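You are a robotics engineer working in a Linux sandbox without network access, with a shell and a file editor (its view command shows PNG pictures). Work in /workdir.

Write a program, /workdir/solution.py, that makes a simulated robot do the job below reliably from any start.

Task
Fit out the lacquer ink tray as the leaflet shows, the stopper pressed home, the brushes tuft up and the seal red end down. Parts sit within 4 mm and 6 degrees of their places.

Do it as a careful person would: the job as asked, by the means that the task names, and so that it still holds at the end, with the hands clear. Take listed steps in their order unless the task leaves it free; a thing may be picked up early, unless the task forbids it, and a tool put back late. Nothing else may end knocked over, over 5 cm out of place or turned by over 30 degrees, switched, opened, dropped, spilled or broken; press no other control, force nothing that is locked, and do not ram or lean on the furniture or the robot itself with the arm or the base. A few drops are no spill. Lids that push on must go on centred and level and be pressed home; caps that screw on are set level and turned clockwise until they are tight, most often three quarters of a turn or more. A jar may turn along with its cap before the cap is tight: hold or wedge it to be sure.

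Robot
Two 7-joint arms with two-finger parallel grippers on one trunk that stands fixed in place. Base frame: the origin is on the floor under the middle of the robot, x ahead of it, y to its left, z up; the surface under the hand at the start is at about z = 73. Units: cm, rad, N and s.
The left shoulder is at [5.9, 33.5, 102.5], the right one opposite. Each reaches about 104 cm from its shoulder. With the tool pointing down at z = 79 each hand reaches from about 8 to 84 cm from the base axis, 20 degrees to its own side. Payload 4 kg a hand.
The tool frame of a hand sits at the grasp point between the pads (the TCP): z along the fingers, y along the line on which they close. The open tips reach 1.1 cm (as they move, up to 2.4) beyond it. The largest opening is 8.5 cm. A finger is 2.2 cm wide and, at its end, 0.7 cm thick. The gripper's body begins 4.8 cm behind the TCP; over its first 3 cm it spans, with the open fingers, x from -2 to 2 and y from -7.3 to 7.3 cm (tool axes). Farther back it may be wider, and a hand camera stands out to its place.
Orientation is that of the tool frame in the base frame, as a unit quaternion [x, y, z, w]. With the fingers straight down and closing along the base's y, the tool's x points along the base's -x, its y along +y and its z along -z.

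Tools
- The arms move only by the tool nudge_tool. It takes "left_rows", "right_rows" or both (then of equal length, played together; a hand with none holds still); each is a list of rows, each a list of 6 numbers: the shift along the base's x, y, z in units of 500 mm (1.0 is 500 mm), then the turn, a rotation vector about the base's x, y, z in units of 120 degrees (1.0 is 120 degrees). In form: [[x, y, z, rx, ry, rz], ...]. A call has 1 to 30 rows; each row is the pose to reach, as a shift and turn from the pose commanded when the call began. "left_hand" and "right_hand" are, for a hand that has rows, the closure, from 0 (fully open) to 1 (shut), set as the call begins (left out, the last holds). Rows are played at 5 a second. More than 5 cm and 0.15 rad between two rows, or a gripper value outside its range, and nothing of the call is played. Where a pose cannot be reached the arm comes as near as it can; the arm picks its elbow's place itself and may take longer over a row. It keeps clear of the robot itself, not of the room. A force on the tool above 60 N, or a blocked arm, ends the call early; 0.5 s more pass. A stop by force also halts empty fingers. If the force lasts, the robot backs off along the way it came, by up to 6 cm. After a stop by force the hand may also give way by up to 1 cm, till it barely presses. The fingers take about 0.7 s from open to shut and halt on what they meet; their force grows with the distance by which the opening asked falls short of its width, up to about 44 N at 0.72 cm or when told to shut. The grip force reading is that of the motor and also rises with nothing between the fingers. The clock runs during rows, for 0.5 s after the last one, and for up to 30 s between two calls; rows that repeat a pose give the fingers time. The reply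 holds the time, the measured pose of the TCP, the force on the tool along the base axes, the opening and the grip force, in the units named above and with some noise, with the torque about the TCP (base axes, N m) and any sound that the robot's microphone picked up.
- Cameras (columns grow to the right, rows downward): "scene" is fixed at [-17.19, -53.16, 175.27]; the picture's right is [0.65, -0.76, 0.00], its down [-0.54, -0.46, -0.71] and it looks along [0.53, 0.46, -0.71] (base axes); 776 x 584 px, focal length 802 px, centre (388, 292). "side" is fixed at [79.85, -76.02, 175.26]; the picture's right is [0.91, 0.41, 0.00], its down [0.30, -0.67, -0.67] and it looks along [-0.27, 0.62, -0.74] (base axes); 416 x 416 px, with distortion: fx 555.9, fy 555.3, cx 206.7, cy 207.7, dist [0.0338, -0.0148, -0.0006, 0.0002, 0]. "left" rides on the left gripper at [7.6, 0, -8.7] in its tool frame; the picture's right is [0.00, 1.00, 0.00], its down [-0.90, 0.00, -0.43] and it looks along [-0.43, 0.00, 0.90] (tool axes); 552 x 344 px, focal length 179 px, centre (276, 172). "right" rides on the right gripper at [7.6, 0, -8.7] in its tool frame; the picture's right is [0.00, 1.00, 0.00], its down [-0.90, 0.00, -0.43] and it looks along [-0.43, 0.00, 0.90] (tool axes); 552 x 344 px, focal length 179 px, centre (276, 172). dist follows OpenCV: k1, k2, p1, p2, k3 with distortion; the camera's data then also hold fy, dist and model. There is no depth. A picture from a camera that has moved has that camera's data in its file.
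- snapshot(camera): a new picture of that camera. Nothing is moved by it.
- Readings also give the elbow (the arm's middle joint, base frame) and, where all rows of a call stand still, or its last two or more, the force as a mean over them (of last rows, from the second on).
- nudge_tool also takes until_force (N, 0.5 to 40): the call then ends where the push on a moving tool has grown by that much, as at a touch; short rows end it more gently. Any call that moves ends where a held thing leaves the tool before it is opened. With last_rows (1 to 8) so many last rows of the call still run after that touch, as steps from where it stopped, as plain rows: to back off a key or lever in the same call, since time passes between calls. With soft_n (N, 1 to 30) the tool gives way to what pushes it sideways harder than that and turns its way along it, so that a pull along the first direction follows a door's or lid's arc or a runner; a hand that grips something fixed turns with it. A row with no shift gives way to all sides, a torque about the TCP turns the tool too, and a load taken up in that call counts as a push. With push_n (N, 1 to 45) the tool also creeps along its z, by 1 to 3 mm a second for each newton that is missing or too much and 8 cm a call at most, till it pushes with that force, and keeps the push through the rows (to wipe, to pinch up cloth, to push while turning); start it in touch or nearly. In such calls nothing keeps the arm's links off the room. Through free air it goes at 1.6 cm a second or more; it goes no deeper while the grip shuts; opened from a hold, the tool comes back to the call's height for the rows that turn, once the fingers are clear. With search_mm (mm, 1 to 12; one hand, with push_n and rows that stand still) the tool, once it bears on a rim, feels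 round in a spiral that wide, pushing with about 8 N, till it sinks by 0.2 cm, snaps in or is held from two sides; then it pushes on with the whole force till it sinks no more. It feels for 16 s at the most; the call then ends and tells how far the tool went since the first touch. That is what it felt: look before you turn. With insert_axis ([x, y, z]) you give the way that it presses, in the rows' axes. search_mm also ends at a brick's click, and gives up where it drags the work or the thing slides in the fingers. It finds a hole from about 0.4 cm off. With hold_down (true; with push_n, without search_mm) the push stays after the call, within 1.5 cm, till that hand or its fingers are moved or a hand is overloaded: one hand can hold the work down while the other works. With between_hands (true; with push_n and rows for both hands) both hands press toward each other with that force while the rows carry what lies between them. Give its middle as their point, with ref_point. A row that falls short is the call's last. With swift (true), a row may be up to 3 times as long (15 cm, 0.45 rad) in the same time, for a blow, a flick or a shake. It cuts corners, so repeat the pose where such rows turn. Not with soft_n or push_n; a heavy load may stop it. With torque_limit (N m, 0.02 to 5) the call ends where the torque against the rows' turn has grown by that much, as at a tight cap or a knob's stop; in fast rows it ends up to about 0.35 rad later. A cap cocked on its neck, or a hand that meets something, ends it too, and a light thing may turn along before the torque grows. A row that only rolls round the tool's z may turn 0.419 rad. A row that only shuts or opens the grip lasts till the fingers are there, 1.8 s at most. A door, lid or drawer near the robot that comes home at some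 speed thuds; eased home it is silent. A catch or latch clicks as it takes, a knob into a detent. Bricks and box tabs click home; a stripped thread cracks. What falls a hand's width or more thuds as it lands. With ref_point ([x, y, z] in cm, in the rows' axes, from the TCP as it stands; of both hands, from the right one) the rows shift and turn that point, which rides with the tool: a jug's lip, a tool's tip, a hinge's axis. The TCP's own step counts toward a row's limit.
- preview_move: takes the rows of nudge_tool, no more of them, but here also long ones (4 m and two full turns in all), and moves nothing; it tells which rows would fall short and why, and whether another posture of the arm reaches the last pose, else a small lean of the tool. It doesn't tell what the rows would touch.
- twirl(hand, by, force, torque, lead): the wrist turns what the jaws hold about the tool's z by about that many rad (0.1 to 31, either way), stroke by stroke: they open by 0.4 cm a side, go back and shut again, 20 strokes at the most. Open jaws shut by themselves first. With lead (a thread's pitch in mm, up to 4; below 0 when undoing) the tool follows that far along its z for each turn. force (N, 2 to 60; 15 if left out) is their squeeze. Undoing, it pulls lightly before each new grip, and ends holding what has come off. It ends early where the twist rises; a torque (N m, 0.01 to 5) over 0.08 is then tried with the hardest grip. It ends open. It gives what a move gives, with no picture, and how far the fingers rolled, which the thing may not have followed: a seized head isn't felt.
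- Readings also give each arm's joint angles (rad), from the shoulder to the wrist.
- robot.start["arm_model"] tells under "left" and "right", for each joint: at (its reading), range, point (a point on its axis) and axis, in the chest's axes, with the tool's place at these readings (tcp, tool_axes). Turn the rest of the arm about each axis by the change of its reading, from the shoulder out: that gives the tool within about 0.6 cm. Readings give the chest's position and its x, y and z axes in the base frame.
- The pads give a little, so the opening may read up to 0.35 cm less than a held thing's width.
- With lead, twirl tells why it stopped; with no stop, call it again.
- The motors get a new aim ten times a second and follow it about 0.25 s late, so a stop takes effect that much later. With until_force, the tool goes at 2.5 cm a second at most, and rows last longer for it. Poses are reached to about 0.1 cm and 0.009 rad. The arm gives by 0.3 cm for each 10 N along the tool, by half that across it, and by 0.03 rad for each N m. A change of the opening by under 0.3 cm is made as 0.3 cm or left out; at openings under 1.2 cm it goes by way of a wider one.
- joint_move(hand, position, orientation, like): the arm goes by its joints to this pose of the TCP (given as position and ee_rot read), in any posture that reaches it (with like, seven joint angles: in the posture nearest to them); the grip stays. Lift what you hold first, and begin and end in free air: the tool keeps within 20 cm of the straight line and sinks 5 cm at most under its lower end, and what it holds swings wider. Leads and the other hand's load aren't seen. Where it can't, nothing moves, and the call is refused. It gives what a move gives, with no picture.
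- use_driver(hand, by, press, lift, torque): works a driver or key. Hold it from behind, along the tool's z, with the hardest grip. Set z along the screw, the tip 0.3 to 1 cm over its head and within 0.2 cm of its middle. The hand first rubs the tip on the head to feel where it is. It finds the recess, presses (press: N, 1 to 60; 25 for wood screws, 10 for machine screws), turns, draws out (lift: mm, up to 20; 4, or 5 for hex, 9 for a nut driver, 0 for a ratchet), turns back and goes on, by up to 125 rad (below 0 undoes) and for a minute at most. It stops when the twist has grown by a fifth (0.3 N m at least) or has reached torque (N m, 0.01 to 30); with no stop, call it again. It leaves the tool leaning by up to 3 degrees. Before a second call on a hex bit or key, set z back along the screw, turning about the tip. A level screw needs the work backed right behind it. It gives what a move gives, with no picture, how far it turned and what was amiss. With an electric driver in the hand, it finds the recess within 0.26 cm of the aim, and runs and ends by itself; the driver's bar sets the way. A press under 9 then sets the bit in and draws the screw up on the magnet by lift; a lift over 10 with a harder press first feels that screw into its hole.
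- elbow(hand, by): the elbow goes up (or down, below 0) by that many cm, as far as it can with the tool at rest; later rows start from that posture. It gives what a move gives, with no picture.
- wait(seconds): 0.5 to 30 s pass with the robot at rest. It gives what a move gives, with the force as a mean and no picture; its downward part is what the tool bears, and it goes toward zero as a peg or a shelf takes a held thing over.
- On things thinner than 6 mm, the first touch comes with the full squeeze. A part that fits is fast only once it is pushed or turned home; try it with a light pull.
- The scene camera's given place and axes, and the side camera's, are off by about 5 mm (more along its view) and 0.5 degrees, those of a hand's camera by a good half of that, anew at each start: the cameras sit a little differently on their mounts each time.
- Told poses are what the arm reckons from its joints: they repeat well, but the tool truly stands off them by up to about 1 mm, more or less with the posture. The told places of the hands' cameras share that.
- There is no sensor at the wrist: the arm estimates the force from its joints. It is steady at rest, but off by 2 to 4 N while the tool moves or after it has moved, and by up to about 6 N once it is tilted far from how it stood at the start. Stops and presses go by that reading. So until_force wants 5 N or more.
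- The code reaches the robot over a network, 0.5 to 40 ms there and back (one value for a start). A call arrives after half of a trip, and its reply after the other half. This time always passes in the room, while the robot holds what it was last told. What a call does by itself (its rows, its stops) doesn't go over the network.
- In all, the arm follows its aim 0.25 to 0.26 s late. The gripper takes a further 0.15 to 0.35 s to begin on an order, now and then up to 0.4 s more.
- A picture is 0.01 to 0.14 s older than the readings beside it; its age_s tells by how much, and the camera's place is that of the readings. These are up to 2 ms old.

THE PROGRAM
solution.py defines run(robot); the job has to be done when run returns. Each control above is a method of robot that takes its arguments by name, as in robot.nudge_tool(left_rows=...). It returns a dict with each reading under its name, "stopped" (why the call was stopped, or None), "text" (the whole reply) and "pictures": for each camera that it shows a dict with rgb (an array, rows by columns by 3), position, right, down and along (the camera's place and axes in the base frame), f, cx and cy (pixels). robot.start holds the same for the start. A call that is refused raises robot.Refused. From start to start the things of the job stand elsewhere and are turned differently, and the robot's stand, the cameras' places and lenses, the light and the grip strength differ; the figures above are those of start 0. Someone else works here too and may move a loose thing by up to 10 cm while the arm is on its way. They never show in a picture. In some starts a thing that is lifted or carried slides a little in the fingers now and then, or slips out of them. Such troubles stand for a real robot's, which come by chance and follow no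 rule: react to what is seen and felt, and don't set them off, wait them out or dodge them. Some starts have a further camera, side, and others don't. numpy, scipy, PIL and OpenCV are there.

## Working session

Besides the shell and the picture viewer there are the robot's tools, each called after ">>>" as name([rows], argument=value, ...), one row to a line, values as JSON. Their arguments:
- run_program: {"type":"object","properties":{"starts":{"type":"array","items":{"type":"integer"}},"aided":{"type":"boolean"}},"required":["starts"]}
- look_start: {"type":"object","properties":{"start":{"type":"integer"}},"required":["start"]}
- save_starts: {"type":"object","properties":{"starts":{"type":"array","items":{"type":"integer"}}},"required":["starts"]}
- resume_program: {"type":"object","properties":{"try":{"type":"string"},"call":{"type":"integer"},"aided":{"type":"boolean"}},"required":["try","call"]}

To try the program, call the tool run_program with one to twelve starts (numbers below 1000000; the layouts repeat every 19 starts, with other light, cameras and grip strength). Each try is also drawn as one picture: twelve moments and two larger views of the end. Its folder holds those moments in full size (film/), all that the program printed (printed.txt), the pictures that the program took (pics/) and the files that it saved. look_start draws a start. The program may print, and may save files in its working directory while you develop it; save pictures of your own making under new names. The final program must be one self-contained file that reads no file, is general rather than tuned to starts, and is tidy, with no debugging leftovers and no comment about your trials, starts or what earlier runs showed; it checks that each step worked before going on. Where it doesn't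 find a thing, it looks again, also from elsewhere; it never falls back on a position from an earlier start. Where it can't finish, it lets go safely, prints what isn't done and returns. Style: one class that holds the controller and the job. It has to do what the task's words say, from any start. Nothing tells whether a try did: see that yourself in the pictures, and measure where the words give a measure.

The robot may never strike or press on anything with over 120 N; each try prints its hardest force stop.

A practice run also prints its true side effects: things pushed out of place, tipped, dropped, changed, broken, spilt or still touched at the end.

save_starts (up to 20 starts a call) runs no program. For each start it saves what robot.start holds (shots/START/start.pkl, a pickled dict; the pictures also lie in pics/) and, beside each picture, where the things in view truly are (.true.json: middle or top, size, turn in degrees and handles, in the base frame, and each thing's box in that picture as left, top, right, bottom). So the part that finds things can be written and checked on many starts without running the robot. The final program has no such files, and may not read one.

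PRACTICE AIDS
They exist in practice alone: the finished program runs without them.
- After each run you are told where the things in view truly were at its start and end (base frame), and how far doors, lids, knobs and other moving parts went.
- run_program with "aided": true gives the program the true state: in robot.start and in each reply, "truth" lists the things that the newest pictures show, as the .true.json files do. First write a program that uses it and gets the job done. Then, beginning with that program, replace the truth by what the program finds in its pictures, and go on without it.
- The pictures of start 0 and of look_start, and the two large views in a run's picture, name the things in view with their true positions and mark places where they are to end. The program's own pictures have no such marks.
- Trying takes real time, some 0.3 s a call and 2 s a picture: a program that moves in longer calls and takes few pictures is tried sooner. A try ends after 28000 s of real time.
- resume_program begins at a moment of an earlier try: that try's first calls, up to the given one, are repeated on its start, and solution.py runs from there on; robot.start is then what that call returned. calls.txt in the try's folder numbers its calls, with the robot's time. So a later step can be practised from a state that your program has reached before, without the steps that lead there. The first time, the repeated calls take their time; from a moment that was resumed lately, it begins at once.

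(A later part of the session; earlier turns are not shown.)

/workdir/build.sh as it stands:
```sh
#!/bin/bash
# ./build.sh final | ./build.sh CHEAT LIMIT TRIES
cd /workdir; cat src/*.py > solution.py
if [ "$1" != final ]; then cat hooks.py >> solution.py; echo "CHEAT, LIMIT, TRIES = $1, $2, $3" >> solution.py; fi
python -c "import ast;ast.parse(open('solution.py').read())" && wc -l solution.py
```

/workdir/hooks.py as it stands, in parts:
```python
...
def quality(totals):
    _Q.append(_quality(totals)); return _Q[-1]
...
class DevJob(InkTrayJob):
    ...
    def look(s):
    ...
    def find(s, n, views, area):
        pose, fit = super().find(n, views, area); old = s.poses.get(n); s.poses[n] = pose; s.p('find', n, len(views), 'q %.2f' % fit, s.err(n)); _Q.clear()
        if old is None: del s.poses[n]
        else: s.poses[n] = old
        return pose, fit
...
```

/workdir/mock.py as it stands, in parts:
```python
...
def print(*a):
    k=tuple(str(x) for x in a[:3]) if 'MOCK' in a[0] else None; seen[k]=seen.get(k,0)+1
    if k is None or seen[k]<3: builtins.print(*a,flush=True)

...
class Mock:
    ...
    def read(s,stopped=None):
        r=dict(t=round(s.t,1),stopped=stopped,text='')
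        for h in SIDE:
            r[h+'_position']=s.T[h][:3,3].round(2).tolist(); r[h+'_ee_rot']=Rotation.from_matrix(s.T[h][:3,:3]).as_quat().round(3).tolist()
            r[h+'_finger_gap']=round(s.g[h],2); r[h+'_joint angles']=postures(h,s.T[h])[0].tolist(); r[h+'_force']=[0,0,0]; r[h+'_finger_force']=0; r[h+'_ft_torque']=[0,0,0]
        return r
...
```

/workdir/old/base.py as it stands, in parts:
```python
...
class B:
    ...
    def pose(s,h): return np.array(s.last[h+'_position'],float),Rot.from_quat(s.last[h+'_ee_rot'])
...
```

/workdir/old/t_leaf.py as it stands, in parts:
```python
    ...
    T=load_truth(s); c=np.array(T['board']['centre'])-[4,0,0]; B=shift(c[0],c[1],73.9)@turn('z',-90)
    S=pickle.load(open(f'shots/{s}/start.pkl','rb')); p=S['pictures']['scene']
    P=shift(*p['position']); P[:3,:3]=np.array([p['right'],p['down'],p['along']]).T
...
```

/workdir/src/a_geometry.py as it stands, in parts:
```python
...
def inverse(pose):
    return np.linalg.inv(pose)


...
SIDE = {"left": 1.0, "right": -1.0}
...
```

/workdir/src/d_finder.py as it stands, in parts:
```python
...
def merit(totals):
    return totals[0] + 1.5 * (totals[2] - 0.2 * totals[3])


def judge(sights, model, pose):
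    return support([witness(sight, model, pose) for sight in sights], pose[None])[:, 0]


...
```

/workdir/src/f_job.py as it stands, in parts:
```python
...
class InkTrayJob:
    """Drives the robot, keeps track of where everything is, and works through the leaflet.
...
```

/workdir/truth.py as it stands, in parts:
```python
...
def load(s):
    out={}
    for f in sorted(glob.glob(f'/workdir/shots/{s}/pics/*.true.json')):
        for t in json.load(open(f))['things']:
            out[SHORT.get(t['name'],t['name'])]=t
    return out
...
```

```bash
cd /workdir && sed -n 361,700p src/f_job.py; cat hooks.py
```

```text
            pose, fit = self.find(name, views, self.around(self.board @ shift(y=4.0), 24, 40))
        self.put(name, pose)
        self.missing.discard(name)

    def resolve(self, name):
        """Chooses among a thing's pose and its twins. Returns whether the choice is clear."""
        part, sights, floors = self.parts[name], self.nearest(name, 3), self.floors(name)
        rivals = [polish(sights, part, self.poses[name] @ twin, leeway(part, 0.2), floors, rounds=6)
                  for twin in (np.eye(4), *part.twins)]
        merits = np.array([merit(judge(sights, part, rival)) for rival in rivals])
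        best = rivals[merits.argmax()]
        others = [np.linalg.norm(difference(best, rival)[3:]) > 0.5 for rival in rivals]
        if merits.argmax():
            self.put(name, self.settle(name, sights, best, floors)[0])
        return merits.max() - merits[others].max() > 1.0

    def locate(self, name):
        """Looks at a thing from close by, from several sides if need be, until its pose is beyond doubt."""
        views = []
        for _ in range(6):
            if name in self.missing:
                self.search(name)
                views = []
            views.append(self.peek(name, earlier=views))
            if not self.track(name):
                self.missing.add(name)
            elif not self.parts[name].twins or self.resolve(name) or len(views) == 3:
                return
        raise RuntimeError("it is not to be found")

    # ---- planning

    def seat(self, name):
        return self.poses[self.parts[name].host] @ self.parts[name].seat

    def transfer(self, name, source, target, allowance=0.0, skew=np.eye(4)):
        """The best way to take a part at one pose and let go of it at another, or up to the allowance above.

        With a skew the fingers come turned, to reach further or to find room, and the part follows as they shut.
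        """
        part, relief = self.parts[name], self.relief(without=name)
        frames = [squared(part, pose) @ part.symmetries for pose in (source, target)]
        sites, allowances = [site_of(relief, placed(pose, part.solids)) for pose in (source, target)], (0.0, allowance)
        best = None
        for pinch, hand in itertools.product(part.pinches, SIDE):
            grasps, own = grasps_of(part, pinch)
            pads = shift(z=fingertip(pinch.width) - 0.7)
            skews = pads @ skew @ inverse(pads), np.eye(4)
            ends = [self.discomfort(hand, poses @ grasps[:, grasps.shape[1] // 2, None] @ each)
                    for poses, each in zip(frames, skews)]
            turns, places = np.nonzero(np.isfinite(own + sum(table.min(1) for table in ends)[:, None]))
            grasps, own, ends = grasps[turns, places], own[turns, places], [table[turns] for table in ends]
            for table, poses, each, site, drop in zip(ends, frames, skews, sites, allowances):
                tips = carry(np.float32(grasps @ each), gripper_points(pinch.width)[0]).reshape(-1, 3)
                room = headroom(site.shut, carry(np.float32(poses), tips).reshape(len(poses), len(own), 16, 3))
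                table[room.T < 0.12 - drop] = np.inf

            def examine(end, rows, columns):
                tools = frames[end][columns] @ grasps[rows] @ skews[end]
                cost, gaps, _ = fit_at(sites[end], tools, pinch.width, allowances[end])
                beyond = np.isinf(postures(hand, tools)[1] + postures(hand, shift(z=HOVER) @ tools)[1])
                return np.where(beyond, np.inf, cost), gaps, tools

            found = cheapest(own, ends, lambda *index: examine(*index)[0], best.cost if best else np.inf)
            if found:
                cost, row, columns = found
                _, (gap,), (tool,) = examine(0, [row], columns[:1])
                best = SimpleNamespace(cost=cost, hand=hand, tool=tool, gap=gap, width=pinch.width, grasp=grasps[row],
                                       target=target, allowance=allowance, skew=skew)
        return best

    def resting_places(self, name):
        """Poses on the bare board, well clear of all else, in which a part can be set down."""
        part, relief = self.parts[name], self.relief(without=name)
        room = CELL * cv2.distanceTransform(np.uint8(abs(relief - self.board[2, 3]) < 0.05), cv2.DIST_L2, 5)
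        spot = RELIEF_ORIGIN + CELL * np.array(np.unravel_index(room.argmax(), room.shape))
        attitudes = {tuple(np.round((attitude @ twin)[2, :3], 1) + 0.0): attitude @ twin
                     for twin in (*part.twins, np.eye(4)) for attitude in part.attitudes}
        poses = [shift(*spot, self.board[2, 3]) @ turn("z", yaw) @ laid(part, attitude)
                 for attitude in attitudes.values() if abs(attitude[2, :3]) @ part.size < 6 * part.size.min()
                 for yaw in range(0, 360, 45)]
        return [pose for pose in poses if headroom(relief, carry(pose, part.edges.points)) > -0.05]

    def plan(self, name):
        """The next transfer of a part: into its seat, or to a place from which it can be taken in a better way."""
        source, seat, allowance = self.poses[name], self.seat(name), min(self.parts[name].depth - 0.5, 0.9)
        rolls = [turn("x", roll) for roll in (0, -8, 8, -16, 16)]
        direct = next(filter(None, (self.transfer(name, source, seat, allowance, roll) for roll in rolls)), None)
        if direct and direct.cost < 5.5:
            return direct
        stages = []
        for place in self.resting_places(name):
            onward = self.transfer(name, place, seat, allowance)
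            if onward or angle(place[2, :3], source[2, :3]) < 35:
                stages.append((onward.cost if onward else np.inf, place))
        stages.sort(key=lambda stage: stage[0])
        for skew in [turn("z", twist) for twist in (0, -20, 20, -35, 35)] + rolls[1:]:
            for cost, place in stages:
                if direct and direct.cost < cost + 1.5:
                    break
                first = self.transfer(name, source, place, 0.0, skew)
                if first and not (direct and direct.cost < first.cost + 1.5):
                    return first
            if direct:
                return direct
        raise RuntimeError("the fingers cannot take it where it lies")

    def placing(self, targets, allowance):
        """The best of these poses for the part as it is held, with the opening and the height for letting go."""
        part, relief, options = self.parts[self.held], self.relief(), []
        for target in targets:
            tools = target @ part.symmetries @ inverse(self.hold)
            cost, gaps, drops = fit_at(site_of(relief, placed(target, part.solids)), tools, self.width, allowance)
            cost += self.discomfort(self.hand, tools)
            best = cost.argmin()
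            options.append(SimpleNamespace(cost=cost[best], target=target, symmetry=part.symmetries[best],
                                           gap=gaps[best], drop=drops[best]))
        if not options or min(option.cost for option in options) == np.inf:
            raise RuntimeError("it cannot be set down as it is held")
        return min(options, key=lambda option: option.cost)

    # ---- handling

    def approach(self, name):
        """Brings the open hand over a part, and plans anew until a look from there bears the plan out."""
        plan = self.plan(name)
        for _ in range(3):
            self.use(plan.hand)
            self.travel(shift(z=HOVER) @ plan.tool, plan.gap)
            self.look()
            if self.track(name):
                plan = self.transfer(name, self.poses[name], plan.target, plan.allowance, plan.skew) or self.plan(name)
                if plan.hand == self.hand:
                    return plan
            else:
                self.missing.add(name)
                self.locate(name)
                plan = self.plan(name)
        raise RuntimeError("it does not stay in its place")

    def take(self, name, plan):
        """Grips a part as planned and lifts it a little."""
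        if (abs(difference(self.tool(), shift(z=HOVER) @ plan.tool)) > np.repeat([0.7, 0.1], 3)).any():
            self.travel(shift(z=HOVER) @ plan.tool, plan.gap)
        if abs(self.gap() - plan.gap) > 0.3:
            self.grip(plan.gap)
        self.trim(shift(z=HOVER) @ plan.tool)
        if not self.glide(plan.tool, until_force=8.0):
            self.trim(plan.tool)
        if self.tool()[2, 3] > plan.tool[2, 3] + 0.25:
            raise RuntimeError("the fingers met something on their way down")
        off = (inverse(self.tool()) @ plan.tool)[:3, 3]
        self.grip(0.0)
        self.since[name] = self.count
        if not plan.width - 0.35 < self.gap() < (plan.width + 0.35 if plan.skew[0, 0] == 1 else plan.gap - 0.2):
            self.grip(plan.gap)
            raise RuntimeError("the fingers did not close on it")
        self.held, self.width = name, round(self.gap(), 1)
        self.hold = self.grasp = shift(off[0], 0.0, off[2]) @ inverse(plan.grasp)
        self.glide(shift(z=1.5) @ self.tool(), 0.8)

    def sight_load(self, view):
        """Corrects the pose of the held part in the hand, by much only where it has clearly slid."""
        part, pose, sights = self.parts[self.held], view.tool @ self.grasp, self.sights(self.held, [view])
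        pads = inverse(self.grasp) @ shift(z=fingertip(self.width) - 0.8)
        slid = polish(sights, part, pose, np.array([0.3, 0.02, 0.3, 0.004, 0.1, 0.004]), pivot=pads)
        rivals = [align(sights, part, each, springs([spread, 0.05, spread, 0.4, 2.0, 0.4], view.tool[:3, :3]), (3, 2, 2),
                        about=pads[:3, 3]) for each, spread in ((pose, 0.06), (slid, 0.2))]
        fits = [quality(judge(sights, part, rival)) for rival in rivals]
        self.poses[self.held] = rivals[int(fits[1] > fits[0] + 0.05)]
        self.hold = inverse(view.tool) @ self.poses[self.held]
        if fits[1] > fits[0] + 0.05:
            self.grasp = self.hold

    def sight_seat(self, name, view):
        """A part's seat as this view shows it. The noted pose of its host is corrected as well."""
        part = self.parts[name]
        host, pose, sights = self.parts[part.host], self.poses[part.host], self.sights(part.host, [view])
        moved = polish(sights, host, pose, leeway(host, 0.4) * (1, 1, 0.03, 0.03, 0.03, 1), rounds=6)
        rivals = [align(sights, host, each, springs([0.3, 0.3, 0.05, 0.25, 0.25, 2.0]), (3, 2, 2), about=part.seat[:3, 3])
                  for each in (pose, flat(moved, pose[2, 3]))]
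        fits = [quality(judge(sights, host, rival)) for rival in rivals]
        if max(fits) < HOST_SEEN:
            self.missing.add(part.host)
            raise RuntimeError(f"the {part.host} is not in its place")
        seen = rivals[int(fits[1] > fits[0] + 0.03)]
        self.put(part.host, flat(seen, pose[2, 3]))
        return seen @ part.seat

    def insert(self, name, allowance):
        """Sets the held part into its seat: aims by sight, then lowers it by touch until it is in its guides."""
        part, placing = self.parts[name], self.placing([self.seat(name)], allowance)
        seat, across = self.seat(name), np.eye(4)

        def aim(height):
            return shift(z=height) @ across @ seat @ placing.symmetry @ inverse(self.hold)

        self.travel(aim(part.depth + 2.0))
        for x, y in PROBES:
            for height in (0.6, 0.3) if (x, y) == PROBES[0] else (0.3,):
                view = self.look()
                self.sight_load(view)
                seat = self.sight_seat(name, view)
                across = shift(*(turn("z", np.degrees(np.arctan2(*view.tool[1::-1, 0]))) @ shift(x, y))[:3, 3])
                self.trim(aim(part.depth + height))
            _, gap, drop = fit_at(site_of(self.relief(), placed(seat, part.solids)), aim(0.0)[None], self.width, 9.0)[:, 0]
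            drop = min(drop, allowance)
            self.glide(aim(drop or -0.3), 0.5, until_force=6.0)
            if self.tool()[2, 3] - aim(0.0)[2, 3] < max(part.depth - 0.4, 0.22):
                return gap
            self.glide(shift(z=0.5) @ self.tool())
        raise RuntimeError("it does not go in")

    def set_down(self, places):
        """Sets the held part down on the board, at the best of these places."""
        placing = self.placing(places, 0.4)
        tool = placing.target @ placing.symmetry
        self.travel(shift(z=2.0) @ tool @ inverse(self.hold))
        self.sight_load(self.look())
        self.trim(shift(z=0.8) @ tool @ inverse(self.hold))
        self.glide(shift(z=placing.drop or -0.4) @ tool @ inverse(self.hold), 0.5, until_force=6.0)
        self.release(placing.gap)

    def release(self, gap):
        self.since[self.held], self.held = self.count, None
        self.grip(gap)
        self.glide(shift(z=HOVER + 0.5) @ self.tool())

    def let_go(self):
        """Frees the hand after a step went wrong."""
        if self.held:
            self.glide(shift(z=2.0) @ self.tool())
            try:
                self.set_down(self.resting_places(self.held))
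            except RuntimeError:
                if self.held:
                    self.glide(shift(z=-20.0) @ self.tool(), until_force=6.0)
                    self.release(self.width + 1.0)
        else:
            self.glide(shift(z=HOVER) @ self.tool())

    def press(self, name, force):
        """Presses on top of a part with the shut fingers. Returns how high it then stands above its seat."""
        part = self.parts[name]
        top = carry(self.poses[name], np.r_[0.0, 0.0, part.size[2]])
        tools = np.array([upright(*top, yaw) @ shift(z=-fingertip(0.0)) for yaw in range(0, 360, 15)])
        cost = fit_at(site_of(self.relief(without=name), []), tools, 0.0, 0.0)[0] + self.discomfort(self.hand, tools)
        tool = tools[cost.argmin()]
        self.travel(shift(z=1.5) @ tool, 0.0)
        self.trim(shift(z=0.8) @ tool)
        self.glide(shift(z=-1.2) @ tool, 0.5, until_force=7.0)
        self.play([self.tool()] * 8, push_n=force)
        self.glide(shift(z=2.0) @ self.tool())
        self.glide(shift(z=-1.2) @ tool, 0.5, until_force=7.0)
        height = self.tool()[2, 3] + -fingertip(0.0) - self.seat(name)[2, 3] - part.size[2]
        self.glide(shift(z=HOVER) @ self.tool())
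        return height

    def misfit(self, name, seat):
        """How far a part is from a seat, where 1 is as far as it may be."""
        part = self.parts[name]
        pose = squared(part, self.poses[name])
        off = np.linalg.norm(carry(pose, part.middle * (1, 1, 0)) - carry(seat, part.middle * (1, 1, 0)))
        if len(part.symmetries) > 4:
            return max(off / 0.4, angle(pose[:3, 2], seat[:3, 2]) / 6)
        turns = [np.linalg.norm(difference(seat, pose @ symmetry)[3:]) for symmetry in part.symmetries]
        return max(off / 0.4, np.degrees(min(turns)) / 6)

    def seated(self, name, view):
        """Whether this view shows a part in its seat."""
        part, seat = self.parts[name], self.sight_seat(name, view)
        sights, floors = self.sights(name, [view]), (np.full(RELIEF_SHAPE, seat[2, 3], np.float32), self.floors(name)[1])
        rivals = [align(sights, part, seat, springs([0.2, 0.2, 0.04, 0.5, 0.5, 5.0]), (3, 2, 2)),
                  align(sights, part, polish(sights, part, seat, leeway(part, 0.4), floors), springs([0.2] * 3 + [3] * 3), (2, 2))]
        fits = [quality(judge(sights, part, rival)) for rival in rivals]
        self.poses[name] = rivals[int(fits[1] > fits[0] + 0.06)]
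        return max(fits) > HOST_SEEN and self.misfit(name, seat) < 0.8

    # ---- the leaflet's steps

    def attempt(self, name):
        """One go at a part. Returns whether it is then in its seat."""
        part = self.parts[name]
        if part.host in self.missing:
            self.locate(part.host)
        self.locate(name)
        if self.misfit(name, self.seat(name)) > 0.8:
            plan = self.approach(name)
            self.take(name, plan)
            if np.linalg.norm((plan.target - self.seat(name))[:3, 3]) > 1.5:
                self.set_down([plan.target])
                return False
            self.release(self.insert(name, plan.allowance))
            if name not in PRESSES and not self.seated(name, self.look()):
                return False
        if name in PRESSES:
            self.poses[name] = shift(z=max(self.poses[name][2, 3] - self.seat(name)[2, 3], 0)) @ self.seat(name)
            return self.press(name, PRESSES[name]) < 0.2 and self.seated(name, self.peek(name))
        return True

    def fit(self, name):
        """Brings a part into its seat, trying again where that goes wrong."""
        trouble = "it does not stay in its seat"
        for _ in range(6):
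            try:
                if self.attempt(name):
                    self.done.append(name)
                    return
            except RuntimeError as error:
                trouble = error
                self.let_go()
        raise RuntimeError(f"{name}: {trouble}")

    def run(self):
        try:
            self.survey()
            for name in STEPS:
                self.fit(name)
        except RuntimeError as error:
            print(f"Stopped ({error}).")
        self.park()
        undone = [name for name in STEPS if name not in self.done]
        print("Not done: " + ", ".join(undone) if undone else "The ink tray is fitted out.")


def run(robot):
    InkTrayJob(robot).run()


# ======================================================================= development only
import pickle, sys, time, traceback
np.set_printoptions(precision=2, suppress=True, linewidth=250)
_NAME = {'purple inkstone': 'inkstone', 'ink stick rest': 'rest', 'vermilion ink stick': 'ink stick', 'copper water dropper': 'dropper',
         'seal paste pot': 'pot', 'blue porcelain lid': 'lid', 'walnut brush stand': 'stand', 'bamboo writing brush': 'bamboo brush',
         'black writing brush': 'black brush', 'red writing brush': 'red brush', 'green stone seal': 'seal', 'brass stopper': 'stopper',
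         'lacquer ink tray': 'tray'}
_Q = []
_quality = quality
def quality(totals):
    _Q.append(_quality(totals)); return _Q[-1]
class TimeUp(Exception): pass
class DevJob(InkTrayJob):
    def __init__(s, robot):
        s.logf = open('log.txt', 'w'); s.states = []; s.truth = {}; s.events = []; s.name = ''
        super().__init__(robot)
    def p(s, *a): print('%5.0f' % s.reading['t'], *a, file=s.logf, flush=True)
    def ev(s, *a): s.p('!!', *a); s.events.append('%.0f ' % s.reading['t'] + ' '.join(map(str, a)))
    def q(s): r = np.array(_Q); _Q.clear(); return r
    def err(s, n):
        t = s.truth.get(n)
        if t is None or n not in s.poses: return ''
        part, pose = s.parts[n], s.poses[n]; per = 360 / len(part.symmetries)
        dy = (np.degrees(np.arctan2(pose[1, 0], pose[0, 0])) - t['yaw'] + per / 2) % per - per / 2 if per > 20 else 0
        return 'err %s yaw %.1f tilt %.1f/%d' % (carry(pose, part.middle) - t['centre'], dy, np.degrees(np.arccos(np.clip(pose[2, 2], -1, 1))), t['tilt'])
    def command(s, control, **k):
        if s.reading['t'] > LIMIT: raise TimeUp
        try: super().command(control, **k)
        finally:
            r, h = s.reading, s.hand; sound = [x for x in r if 'sound' in x or 'heard' in x]
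            if r['stopped'] or sound or 'until_force' in k or 'push_n' in k or control != 'nudge_tool':
                s.p('    ', control[:5], h[0], {a: b for a, b in k.items() if a in ('until_force', 'push_n')}, np.array(r[h + '_position']), 'F', r[h + '_force'], 'T', r[h + '_ft_torque'], 'gap', r[h + '_finger_gap'], r[h + '_finger_force'],
                    (r['stopped'] or '').split('): ')[-1][:45], [r[x] for x in sound])
            extra = [l for l in r['text'].split('\n') if l and l.split(':')[0] not in r and not l.startswith('stopped')]
            if extra: s.p('     text', ' | '.join(extra)[:200])
    def look(s):
        v = super().look()
        for t in s.reading.get('truth') or []: s.truth[_NAME.get(t['name'], t['name'])] = t
        s.states.append(dict(tag=sys._getframe(1).f_code.co_name, name=s.name, hand=s.hand, tool=v.tool, gap=v.gap, number=v.number, t=s.reading['t'],
                             poses=dict(s.poses), since=dict(s.since), done=list(s.done), cameras=dict(s.cameras), board=s.board, colours=dict(s.board_colours),
                             held=s.held, hold=s.hold, grasp=s.grasp, width=s.width, truth=dict(s.truth), joints=s.reading[s.hand + '_joint angles'],
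                             lens={k: x for k, x in s.reading['pictures'][s.hand].items() if k != 'rgb'}))
        s.p('  look', v.number, s.states[-1]['tag'], s.hand[0]); _Q.clear()
        return v
    def travel(s, goal, gap=None):
        super().travel(goal, gap); d = difference(s.tool(), goal); a, c = postures(s.hand, goal)
        s.p('    travel', s.hand[0], goal[:3, 3], goal[:3, 2], 'miss', d[:3], np.round(d[3:] * 1000), 'q', np.array(s.reading[s.hand + '_joint angles']), a[4:], 'c %.1f' % c)
    def swing_to(s, goal, gap): s.ev('swing', s.name); s.p('    from', s.tool()[:3, 3], s.tool()[:3, 2], s.reading[s.hand + '_joint angles'], 'to', goal[:3, 3], goal[:3, 2]); super().swing_to(goal, gap)
    def trim(s, goal):
        t = s.reading['t']; super().trim(goal); d = difference(s.tool(), goal); s.p('    trim %.1fs' % (s.reading['t'] - t), d[:3], np.round(d[3:] * 1000))
    def correct_camera(s, views):
        c = s.cameras[s.hand]; super().correct_camera(views); s.p('cal', s.hand, difference(np.eye(4), inverse(c) @ s.cameras[s.hand]) * [1, 1, 1, 57, 57, 57], s.err('tray'))
    def find(s, n, views, area):
        pose, fit = super().find(n, views, area); old = s.poses.get(n); s.poses[n] = pose; s.p('find', n, len(views), 'q %.2f' % fit, s.err(n)); _Q.clear()
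        if old is None: del s.poses[n]
        else: s.poses[n] = old
        return pose, fit
    def track(s, n):
        r = super().track(n); s.p('  track', n, r, s.q(), s.err(n)); return r
    def search(s, n): s.ev('search', n); super().search(n)
    def resolve(s, n):
        r = super().resolve(n); s.p('  resolve', n, r, s.err(n)); t = s.truth.get(n); part = s.parts[n]
        if t and t['tilt'] < 45 and CHEAT:
            c = [s.poses[n] @ w for w in (np.eye(4), *part.twins)]
            k = int(np.argmin([min(np.linalg.norm(difference(p @ y, turn('z', t['yaw']))[3:]) for y in part.symmetries) for p in c]))
            if k: s.ev('twin wrong', n, bool(r)); s.poses[n] = c[k]
        return r
    def take(s, n, plan):
        s.p('take', n, plan.hand, 'cost %.1f' % plan.cost, 'lean %.0f' % angle(plan.tool[:3, 2], np.array([0, 0, -1.])), 'gap', plan.gap, 'skew' * int(plan.skew[1, 1] < 1), 'grasp', plan.grasp[:3, 3], plan.grasp[:3, 2], s.err(n))
        super().take(n, plan); s.p('  held', s.gap(), s.reading[s.hand + '_finger_force'], s.reading[s.hand + '_force'])
    def sight_load(s, view):
        g = s.grasp; super().sight_load(view); pads = shift(z=fingertip(s.width) - .8); d = difference(pads, s.hold @ inverse(g) @ pads)
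        s.p('  load', s.q(), d[:3], np.degrees(d[3:]), s.err(s.held))
        if s.grasp is not g: s.ev('slid', s.held, d[:3], np.round(np.degrees(d[4]), 1))
    def sight_seat(s, n, view):
        old = s.seat(n)
        try: seat = super().sight_seat(n, view)
        finally: q = s.q()
        d = difference(old, seat); s.p('  seat', q, d[:3], np.degrees(d[3:]), s.err(s.parts[n].host)); return seat
    def glide(s, goal, pace=1.5, **k):
        r = super().glide(goal, pace, **k)
        if s.held and 'until_force' in k and sys._getframe(1).f_code.co_name == 'insert':
            h = (s.poses[s.held] - s.seat(s.held))[:3, 3]; s.p('  sunk to', h); s.probes += 1
        return r
    def insert(s, n, allowance):
        s.probes = 0
        try: return super().insert(n, allowance)
        finally:
            if s.probes > 1: s.ev('probes', n, s.probes)
    def press(s, n, force):
        r = super().press(n, force); s.p('  pressed', n, '%.2f' % r); return r
    def seated(s, n, view):
        r = super().seated(n, view); s.p('  seated', n, r, s.q(), 'misfit %.2f' % s.misfit(n, s.seat(n)), s.err(n))
        if not r: s.ev('unseated', n)
        return r
    def attempt(s, n):
        s.p('=== attempt', n); s.tries += 1
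        if s.tries > TRIES: raise StopIteration
        try: return super().attempt(n)
        except RuntimeError as e: s.ev('FAIL', n, str(e)[:60]); raise
    def fit(s, n):
        s.name = n; s.tries = 0
        try: super().fit(n)
        except (RuntimeError, StopIteration): s.ev('GAVE UP', n)
def run(robot):
    job = DevJob(robot)
    try: job.run()
    except TimeUp: job.ev('TIME UP')
    except Exception: job.ev(traceback.format_exc()[-500:])
    finally:
        pickle.dump(job.states, open('states.pkl', 'wb')); open('events.txt', 'w').write('\n'.join(job.events) + '\n'); print(len(job.events), 'events, t', job.reading['t'])
```

```bash
cd /workdir && cat dev.py truth.py mont.py; ls runs | head -50; nproc
```

```text
import pickle,time,sys,glob,os
os.environ.setdefault('OMP_NUM_THREADS','1'); os.environ.setdefault('OPENBLAS_NUM_THREADS','1')
from truth import SHORT,load as load_truth
from mont import mont
for f in sorted(glob.glob('/workdir/src/*.py')): exec(compile(open(f).read(),f,'exec'))
cv2.setNumThreads(1)
np.set_printoptions(precision=2,suppress=True,linewidth=200)
NAME={'short':'short divider','long':'long divider','stone':'inkstone','stick':'ink stick','bamboo':'bamboo brush','black':'black brush','red':'red brush','ink tray':'tray'}
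def nm(n): n=SHORT.get(n,n); return NAME.get(n,n)
def toolpose(r,h):
    T=shift(*r[h+'_position']); T[:3,:3]=Rotation.from_quat(r[h+'_ee_rot']).as_matrix(); return T
def mkview(v,k=0):
    w=view_of(v['pic']); w.rgb=v['pic']['rgb']; w.hand=v['cam']; w.tag=v['tag']; w.number=k
    w.tool=toolpose(v['read'],w.hand); w.gap=v['read'][w.hand+'_finger_gap']; w.truth={nm(t['name']):t for t in v['truth'] or []}; w.read=v['read']
    return w
def load_raw(run): return pickle.load(open(f'/workdir/runs/{run}/views.pkl','rb'))
def load_views(run): return [mkview(v,k) for k,v in enumerate(load_raw(run)['views'])]
def tpose(t): return shift(t['centre'][0],t['centre'][1],t['foot_top_z'][0])@turn('z',t['yaw'])
def overlay(w,items,box=None,s=4,gain=0.7,pad=12):
    P=[]
    for model,pose in items:
        sh=outline(model,pose,w.pose[:3,3]); P.append(project(w,carry(pose,model.edges.points[sh]))[0])
    P=np.vstack(P)
    if box is None:
        lo=np.clip(P.min(0)-pad,0,[540,330]).astype(int); hi=np.clip(P.max(0)+pad,lo+8,[552,344]).astype(int); box=(*lo,*hi)
    im=w.rgb[box[1]:box[3],box[0]:box[2],::-1]
    if s>20: s=s/max(im.shape[:2])
    im=cv2.resize((255*(im/255.)**gain).astype(np.uint8),None,fx=s,fy=s,interpolation=cv2.INTER_CUBIC)
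    for p in (P-box[:2]+0.5)*s-0.5:
        if abs(p).max()<5000: cv2.circle(im,(int(round(p[0])),int(round(p[1]))),1,(0,255,0),-1)
    return im
import json,glob,numpy as np
SHORT={'short divider':'short','long divider':'long','purple inkstone':'stone','ink stick rest':'rest','vermilion ink stick':'stick','copper water dropper':'dropper','seal paste pot':'pot','blue porcelain lid':'lid','walnut brush stand':'stand','bamboo writing brush':'bamboo','black writing brush':'black','red writing brush':'red','green stone seal':'seal','brass stopper':'stopper','lacquer ink tray':'tray','ink kit board':'board'}
def load(s):
    out={}
    for f in sorted(glob.glob(f'/workdir/shots/{s}/pics/*.true.json')):
        for t in json.load(open(f))['things']:
            out[SHORT.get(t['name'],t['name'])]=t
    return out
if __name__=='__main__':
    for s in range(19):
        T=load(s); c=np.array(T['tray']['centre']) if 'tray' in T else np.array(T['board']['centre'])-[4,0,0]
        print(s,c[:2],' '.join('%s(%.0f,%.0f,%d%s)'%(n[:5],*(np.array(t['centre'])-c)[:2],t['yaw'],'/%d'%t['tilt'] if t['tilt']>2 else '') for n,t in T.items() if n not in('tray','board','bamboo','black','red')))
import cv2,numpy as np,sys
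def mont(files,out,cols=2,scale=1.5,crop=None,rot=False,labels=None):
    ims=[]
    for k,f in enumerate(files):
        im=cv2.imread(f) if isinstance(f,str) else f
        if crop: im=im[crop[1]:crop[3],crop[0]:crop[2]]
        if rot: im=im[::-1,::-1]
        im=cv2.resize(np.ascontiguousarray(im),None,fx=scale,fy=scale,interpolation=cv2.INTER_CUBIC)
        lab=labels[k] if labels else (f.split('/')[-1] if isinstance(f,str) else str(k))
        cv2.putText(im,lab,(5,18),0,0.55,(0,255,255),1,cv2.LINE_AA)
        ims.append(im)
    h=max(i.shape[0] for i in ims); w=max(i.shape[1] for i in ims)
    ims=[np.pad(i,((0,h-i.shape[0]),(0,w-i.shape[1]),(0,0))) for i in ims]
    while len(ims)%cols: ims.append(ims[0]*0)
    cv2.imwrite(out,np.vstack([np.hstack(ims[i:i+cols]) for i in range(0,len(ims),cols)]))
002_start1
003_start1
004_start1
005_start0
005_start1
005_start2
005_start3
005_start4
005_start5
005_start6
005_start7
005_start8
005_start9
006_start1
007_start18
008_start1
008_start11
008_start14
008_start25
008_start30
008_start6
2
```

```bash
cd /workdir && ls shots | wc -l && cat > t_tray.py <<'E'
from dev import *
for s in map(int,sys.argv[1:]):
    st=pickle.load(open(f'shots/{s}/start.pkl','rb'))
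    class R:
        start=st
        class Refused(Exception): pass
        def snapshot(self,camera): return st
    j=InkTrayJob(R()); views=[]
    for j.hand in SIDE: views.append(j.look())
    t=time.time(); pose,fit=j.find('tray',views,((25,85),(-35,35)))
    T=load_truth(s); c=np.array(T['tray']['centre'])
    print(s,'%.2f'%fit,pose[:3,3]-[c[0],c[1],73.9],'%.1f'%np.degrees(np.arctan2(pose[1,0],pose[0,0])),'%.1fs'%(time.time()-t),flush=True)
E
(python t_tray.py 0 1 2 3 4 5 6 7 8 9 > /tmp/a.txt 2>&1 &) ; python t_tray.py 10 11 12 13 14 15 16 17 18 > /tmp/b.txt 2>&1; sleep 5; cat /tmp/a.txt /tmp/b.txt
```

```text
19
0 0.70 [-0.2   0.2   0.08] -89.9 1.3s
1 0.73 [-0.11 -0.43 -0.03] -89.9 1.3s
2 0.58 [0.63 0.08 0.09] -90.1 1.3s
3 0.73 [ 0.04 -0.09  0.2 ] -90.0 1.4s
Traceback (most recent call last):
  File "/workdir/t_tray.py", line 11, in <module>
    T=load_truth(s); c=np.array(T['tray']['centre'])
                                ~^^^^^^^^
KeyError: 'tray'
10 0.68 [-0.18 -0.05 -0.02] -90.0 1.3s
11 0.50 [ 0.04  0.12 -0.27] -90.2 1.3s
12 0.73 [ 0.38 -0.18 -0.15] -90.5 1.3s
13 0.76 [ 0.01  0.05 -0.05] -90.1 1.4s
14 0.69 [-0.14 -0.01 -0.18] -90.3 1.3s
15 0.71 [ 0.41  0.03 -0.02] -90.5 1.4s
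16 0.70 [ 0.12 -0.52  0.47] -89.9 1.3s
17 0.62 [ 0.11 -0.4  -0.13] -90.2 1.3s
18 0.73 [ 0.23  0.04 -0.1 ] -90.1 1.3s
```

```bash
cd /workdir && cat mock.py
```

```text
"""Kinematic mock of the robot with pictures rendered from the program's own models."""
from dev import *
import traceback
CAM=np.eye(4); CAM[:3,:3]=Rotation.from_matrix(np.array([[0,1,0],[-.903,0,-.4295],[-.4295,0,.903]]).T).as_matrix(); CAM[:3,3]=7.6,0,-8.7
class Refused(Exception): pass
import builtins; seen={}
def print(*a):
    k=tuple(str(x) for x in a[:3]) if 'MOCK' in a[0] else None; seen[k]=seen.get(k,0)+1
    if k is None or seen[k]<3: builtins.print(*a,flush=True)

def world(s,rng):
    T={nm(k):v for k,v in load_truth(s).items()}; K=kit(); P={}
    c=np.array(T['board']['centre'])-[4,0,0]; B=shift(c[0],c[1],73.9)@turn('z',-90); P['tray']=B
    G=relief_of(placed(B,ground_solids()+fixture_solids()))
    for k,n in enumerate(['bamboo brush','black brush','red brush']): P[n]=B@shift(17+6*k,14,0.4)
    for n,part in K.items():
        if n in P: continue
        if n not in T:
            print('  no truth for',n); T[n]=dict(centre=(B@shift(*dict(stopper=(-24,17),lid=(27,-8),pot=(21,-6),seal=(28,7),dropper=(-29,6)).get(n,(-20,0))))[:3,3],yaw=0,tilt=94*(n=='stopper'))
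        t=T[n]; best=None
        for az in range(0,360,30) if 2<t['tilt']<60 else [90]:
            p=turn('z',t['yaw']+az)@turn('x',t['tilt'] if t['tilt']>2 else 0)@turn('z',-az)
            p=shift(*(np.array(t['centre'])-carry(p,part.middle)))@p
            h=headroom(G,carry(p,np.vstack([part.edges.points,part.faces.points])))
            if best is None or abs(h)<abs(best[0]): best=h,p
        P[n]=shift(z=-best[0])@best[1]
    return B,P,K
V=os.environ.get('V')
class Mock:
    Refused=Refused
    def __init__(s,start,slip=None,move=None):
        s.rng=np.random.default_rng(start); s.B,s.P,s.K=world(start%19,s.rng); s.t=0; s.calls=0; s.pics=0; s.slip=slip; s.move=move
        s.fixed=placed(s.B,ground_solids()+fixture_solids()); s.G=relief_of(s.fixed)
        s.T={'left':upright(51,17.5,100.6),'right':upright(47.6,-26,100.4)}; s.g={h:8.52 for h in SIDE}; s.held={}; s.worst=0
        s.mount={h:rigid(s.rng.normal(0,1,6)*[.15,.15,.15,.003,.003,.003]) for h in SIDE}
        s.start=s.read(); s.start['pictures']={h:s.pic(h) for h in SIDE}
    def read(s,stopped=None):
        r=dict(t=round(s.t,1),stopped=stopped,text='')
        for h in SIDE:
            r[h+'_position']=s.T[h][:3,3].round(2).tolist(); r[h+'_ee_rot']=Rotation.from_matrix(s.T[h][:3,:3]).as_quat().round(3).tolist()
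            r[h+'_finger_gap']=round(s.g[h],2); r[h+'_joint angles']=postures(h,s.T[h])[0].tolist(); r[h+'_force']=[0,0,0]; r[h+'_finger_force']=0; r[h+'_ft_torque']=[0,0,0]
        return r
    def pic(s,h):
        C=s.T[h]@CAM; W=C@s.mount[h]; v=SimpleNamespace(pose=W,focal=179.,centre=np.array([275.5,171.5]))
        solids=s.fixed+placed(s.T[h],gripper_solids(s.g[h])[:9])+[x for n,p in s.P.items() for x in placed(p,s.K[n].solids)]
        depth=np.full((344,552),999.); im=np.full((344,552,3),0.4); size=np.array([552,344])
        for so in solids:
            px,d=project(v,so.corners); lo=np.clip(np.floor(px.min(0)),0,size).astype(int); hi=np.clip(np.ceil(px.max(0))+1,0,size).astype(int)
            if d.max()<.1 or (hi<=lo).any(): continue
            w=np.s_[lo[1]:hi[1],lo[0]:hi[0]]; r,c=np.mgrid[w]
            rays=np.stack([c-v.centre[0],r-v.centre[1],np.full(r.shape,179.)],-1).reshape(-1,3)@W[:3,:3].T/179
            reach,face=strike(so,W[:3,3],rays); near=reach.reshape(r.shape)<depth[w]
            L,a,b=np.array(COLOURS[so.material][:3])-COLOURS['board'][:3]+np.array(BOARD_COLOUR)
            g=L-(a-b)/3; shade=0.35*(so.normals@unit(np.array([-.3,.45,.8]))-.8)
            col=np.exp(np.array([g+a,g,g-b])+shade[:,None])-0.04
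            depth[w][near]=reach[near.ravel()]; im[w][near]=col[face[near.ravel()]]
        im=cv2.GaussianBlur(im,(0,0),.6)+s.rng.normal(0,.008,im.shape); s.pics+=1
        return dict(rgb=np.uint8(np.clip(im,0,1)*255),position=C[:3,3],right=C[:3,0],down=C[:3,1],along=C[:3,2],f=179.,cx=276.,cy=172.)
    def snapshot(s,camera):
        r=s.read(); r['pictures']={camera:s.pic(camera)}; return r
    def rel(s,without): return relief_of([x for n,p in s.P.items() if n not in without for x in placed(p,s.K[n].solids)],s.G)
    def seat(s,n): return s.P[s.K[n].host]@s.K[n].seat
    def room(s,n,p,R):
        part=s.K[n]; seat=s.seat(n); d=(p-seat)[:3,3]
        if np.hypot(*d[:2])<0.12 and p[2,2]>0.998: return d[2]
        if 'brush' in n and abs((inverse(s.B)@p)[1,3]-14)<.5: return p[2,3]-74.3
        return headroom(R,carry(p,np.vstack([part.edges.points,part.faces.points])))
    def fingers(s,h,c):
        gap=8.52*(1-c)
        if h in s.held:
            if gap>s.g[h]+.1:
                n,_=s.held.pop(h); d=s.room(n,s.P[n],s.rel([n])); s.P[n]=shift(z=-d)@s.P[n]
                if d>.9: print('   MOCK fell',n,round(d,2))
                if np.linalg.norm((s.P[n]-s.seat(n))[:3,3])<.3: s.P[n]=shift(*(s.seat(n)-s.P[n])[:3,3])@s.P[n]
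                else: s.P[n]=levelled(s.K[n],s.P[n])
                s.g[h]=gap
            return
        if gap<s.g[h]:
            tip=fingertip(1.5)
            for n,p in s.P.items():
                q=carry(inverse(s.T[h])@p,np.vstack([s.K[n].edges.points,s.K[n].faces.points]))
                q=q[(abs(q[:,0])<1.1)&(q[:,2]<fingertip(max(gap,min(s.g[h],s.K[n].size.min())))) &(q[:,2]>-2)&(abs(q[:,1])<s.g[h]/2)]
                if len(q)>3 and n!='tray' and np.ptp(q[:,1])>gap:
                    s.g[h]=float(np.ptp(q[:,1])); s.held[h]=n,shift(y=-(q[:,1].min()+q[:,1].max())/2)@inverse(s.T[h])@p; s.lift=s.T[h][2,3]; return
        s.g[h]=gap
    def nudge_tool(s,until_force=None,push_n=None,**k):
        h='left' if 'left_rows' in k else 'right'; rows=np.array(k[h+'_rows'])*ROW_UNITS; s.calls+=1
        assert all(type(x) is float for r in k[h+'_rows'] for x in r) and 0<len(rows)<=30
        poses=stepped(s.T[h],rows); prev=s.T[h]
        for p in poses:
            d=difference(prev,p); prev=p
            if np.linalg.norm(d[:3])>5 or np.linalg.norm(d[3:])>.15: raise Refused('step %s'%d)
        if h+'_hand' in k: s.fingers(h,k[h+'_hand'])
        if until_force and h in s.held and V=='2': m=s.held[h][0]; print('      off',(s.P[m]-s.seat(m))[:3,3],s.P[m][:2,2]*57)
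        s.t+=.5; n=s.held.get(h,[None])[0]; R=s.rel([n]); pts=np.vstack(gripper_points(round(s.g[h],1))[1:])
        if np.isinf(postures(h,poses)[1]).any(): print('   MOCK unreachable row',h,poses[np.isinf(postures(h,poses)[1])][0][:3,3])
        for p in poses:
            s.t+=.2; room=headroom(R,carry(p,pts))
            if n: room=min(room,s.room(n,p@s.held[h][1],R)+(0 if until_force else .3))
            if room<-0.02:
                if until_force: p=shift(z=min(-room,s.T[h][2,3]-p[2,3]))@p
                elif room<-.15: print('   MOCK collision',h,n,p[:3,3],round(room,2))
            s.T[h]=p
            if n: s.P[n]=p@s.held[h][1]
            if room<-0.02 and until_force: return s.read('force')
            if n and n==s.slip and p[2,3]>s.lift+2.5:
                s.slip=None; del s.held[h]; s.g[h]=0; q=shift(*carry(s.P[n],s.K[n].middle)[:2]+[-4,2])@turn('z',s.rng.uniform(0,360))@laid(s.K[n],s.K[n].attitudes[min(1,len(s.K[n].attitudes)-1)])
                s.P[n]=shift(z=-headroom(R,carry(q,s.K[n].edges.points)))@q; return s.read('the held thing left the tool')
            if s.move and np.linalg.norm((p-s.P[s.move])[:3,3])<9: s.P[s.move]=shift(-3,3)@s.P[s.move]; s.move=None
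        return s.read()
    def joint_move(s,hand,position,orientation,like):
        T=shift(*position); T[:3,:3]=Rotation.from_quat(orientation).as_matrix(); s.T[hand]=T; s.t+=6
        if hand in s.held: s.P[s.held[hand][0]]=T@s.held[hand][1]
        return s.read()
class MJ(InkTrayJob):
    def resolve(s,n):
        if n=='dropper': super().resolve(n); return True
        part=s.parts[n]; c=[s.poses[n]@t for t in (np.eye(4),*part.twins)]
        s.poses[n]=min(c,key=lambda p:min(np.linalg.norm(difference(p@y,s.robot.P[n])[3:]) for y in part.symmetries)); return True
    def transfer(s,n,*a):
        t0=time.time(); p=super().transfer(n,*a); s.tp=getattr(s,'tp',0)+time.time()-t0; return p
    def swing_to(s,goal,gap):
        start=s.t0; print('   swing',s.hand,start[:3,3],start[:3,2],'->',goal[:3,3],goal[:3,2],postures(s.hand,start)[0][4:],postures(s.hand,goal)[0][4:])
        if V:
          for poses,r,_ in sweeps(start,goal,np.array([45,20*SIDE[s.hand],0])):
            poses[:,2,3]=s.safe_heights(widened(s.relief(),1.2),poses,max(s.gap(),gap or 0)); a,c=postures(s.hand,poses[np.r_[0:400:14,-1]])
            print('      ',r,'zmax %.0f'%poses[:,2,3].max(),''.join('x' if np.isinf(x) else str(min(int(x),9)) for x in c),abs(np.diff(a,axis=0)).max(0))
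        super().swing_to(goal,gap)
    def travel(s,*a): s.t0=s.tool(); super().travel(*a)
    def take(s,n,p):
        e=difference(s.poses[n],s.robot.P[n])
        s.line=getattr(s,'line','')+' %s%s%.1f/%.0f'%(n[:5],p.hand[0].upper(),p.cost,angle(p.tool[:3,2],np.array([0,0,-1.])))
        if V: print('  take %-13s %-5s cost %.1f lean %2.0f gap %.1f err %s t %.0f plan %.1fs'%(n,p.hand,p.cost,angle(p.tool[:3,2],np.array([0,0,-1.])),p.gap,e[:3],s.robot.t,s.tp)); s.tp=0
        super().take(n,p)
    def attempt(s,n):
        try: r=super().attempt(n)
        except RuntimeError as e:
            print('  FAIL',n,e); s.fails=getattr(s,'fails',0)+1
            if s.fails>2: raise KeyboardInterrupt
            raise
        if not r: print('  not seated',n)
        return r
if __name__=='__main__':
    for a in sys.argv[1:]:
        a=a.split(':'); t0=time.time(); r=Mock(int(a[0]),*[nm(x) or None for x in a[1:]]); print('== start',a); J=MJ(r); seen.clear()
        try: J.run()
        except KeyboardInterrupt: pass
        print(J.line); print('  t',round(r.t),'calls',r.calls,'pics',r.pics,'real',round(time.time()-t0))
```

```bash
cd /workdir && python - <<'E'
import re
p='src/f_job.py'; s=open(p).read()
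old=s[s.index("        fits = [quality(judge(sights, part, rival)) for rival in rivals]\n        self.poses[self.held] = rivals[int(fits[1] > fits[0] + 0.05)]"):s.index("    def sight_seat")]
new='''        firm, loose = (judge(sights, part, rival) for rival in rivals)
        has_slid = quality(loose) > quality(firm) + 0.1 and merit(loose) > merit(firm) + 0.1 * (firm[1] + firm[3])
        self.poses[self.held] = rivals[int(has_slid)]
        self.hold = inverse(view.tool) @ self.poses[self.held]
        if has_slid:
            self.grasp = self.hold

'''
s=s.replace(old,new); open(p,'w').write(s)
E
(python mock.py 18 1 3 > /tmp/a.txt 2>&1 &) ; python mock.py 0 2 5 > /tmp/b.txt 2>&1; sleep 10; cat /tmp/a.txt /tmp/b.txt
```

```text
== start ['18']
The ink tray is fitted out.
 shortR0.9/15 long L1.1/15 inkstL2.7/0 restL3.5/0 potR1.4/0 droppL1.7/0 lidR1.1/0 stoppR3.8/37 ink sL1.5/5 standL1.3/0 bamboL1.6/30 blackL1.3/30 red bR1.0/30 sealR0.9/15
  t 405 calls 228 pics 90 real 74
== start ['1']
   swing left [ 58.37 -14.62  88.06] [ 0.62 -0.17 -0.77] -> [ 60.37 -14.4   88.65] [-0.25 -0.43 -0.87] [1.21 0.6  1.57] [-0.18  1.51  1.54]
The ink tray is fitted out.
 shortR0.7/0 long R0.8/0 inkstL2.5/0 restL5.1/0 potL1.3/0 droppL1.8/0 lidR1.1/0 stoppL5.0/49 ink sL1.3/0 standL1.3/0 bamboL1.6/30 blackL1.3/30 red bR1.1/30 sealR1.0/15
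  t 387 calls 226 pics 91 real 83
== start ['3']
   MOCK unreachable row right [ 67.75 -41.61  89.25]
   MOCK unreachable row right [ 67.23 -40.92  96.25]
  not seated stopper
   swing right [ 62.12 -22.23  80.17] [ 0.3   0.17 -0.94] -> [ 55.71 -26.9   82.12] [-0.01  0.71 -0.71] [1.11 0.62 2.65] [-0.49  0.97  2.19]
  not seated seal
The ink tray is fitted out.
 shortR1.7/15 long R0.8/0 inkstR2.4/0 restR3.5/0 potR1.7/16 droppL2.2/1 lidR1.2/21 stoppR2.7/4 stoppR3.7/41 ink sR1.3/0 standR1.4/0 bamboR1.5/30 blackR1.3/30 red bR1.2/30 sealR1.8/45
  t 447 calls 248 pics 96 real 81
== start ['0']
   MOCK unreachable row right [ 72.63 -19.29  82.55]
   swing right [ 72.63 -19.29  79.05] [-0.15  0.06 -0.99] -> [56.59 12.3  82.97] [ 0.13  0.22 -0.97] [0.25 1.61 0.04] [0.35 0.84 0.15]
   MOCK unreachable row right [ 72.63 -19.29  97.15]
  not seated stopper
The ink tray is fitted out.
 shortR0.7/0 long L0.9/0 inkstL2.8/0 restL3.6/0 potL1.3/0 droppL1.9/0 lidR1.4/9 stoppL2.6/4 stoppL3.7/56 ink sL1.3/0 standL1.3/0 bamboL1.6/30 blackL1.3/30 red bL1.2/30 sealR1.1/15
  t 430 calls 244 pics 93 real 84
== start ['2']
  not seated stopper
   swing left [ 58.57 -14.67  88.18] [ 0.62 -0.17 -0.77] -> [ 60.37 -14.39  88.64] [-0.25 -0.43 -0.87] [1.2  0.6  1.58] [-0.18  1.51  1.54]
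The ink tray is fitted out.
 shortR3.4/0 long R2.6/0 inkstR2.4/0 restL3.8/0 potR1.4/0 droppL1.8/0 lidR1.2/0 stoppL2.5/4 stoppL3.5/56 ink sL1.5/11 standL1.4/0 bamboL1.6/30 blackL1.3/30 red bR1.1/30 sealR1.2/15
  t 426 calls 242 pics 93 real 90
== start ['5']
  not seated stopper
   swing right [ 53.08 -23.87  79.4 ] [ 0.01  0.66 -0.76] -> [ 53.09 -24.25  79.13] [ 0.    0.83 -0.56] [-0.52  0.76 -0.95] [-0.7   0.97  2.45]
The ink tray is fitted out.
 shortL1.2/10 long L1.1/15 inkstL2.1/0 restL3.6/0 potR1.4/20 droppL1.8/0 lidR1.1/0 stoppR4.6/16 stoppR3.7/56 ink sL1.4/0 standL1.3/0 bamboL1.6/30 blackL1.3/30 red bR1.0/30 sealR0.9/15
  t 435 calls 243 pics 93 real 71
```

```bash
cd /workdir && ./build.sh True 700 3
```

```text
1739 solution.py
```

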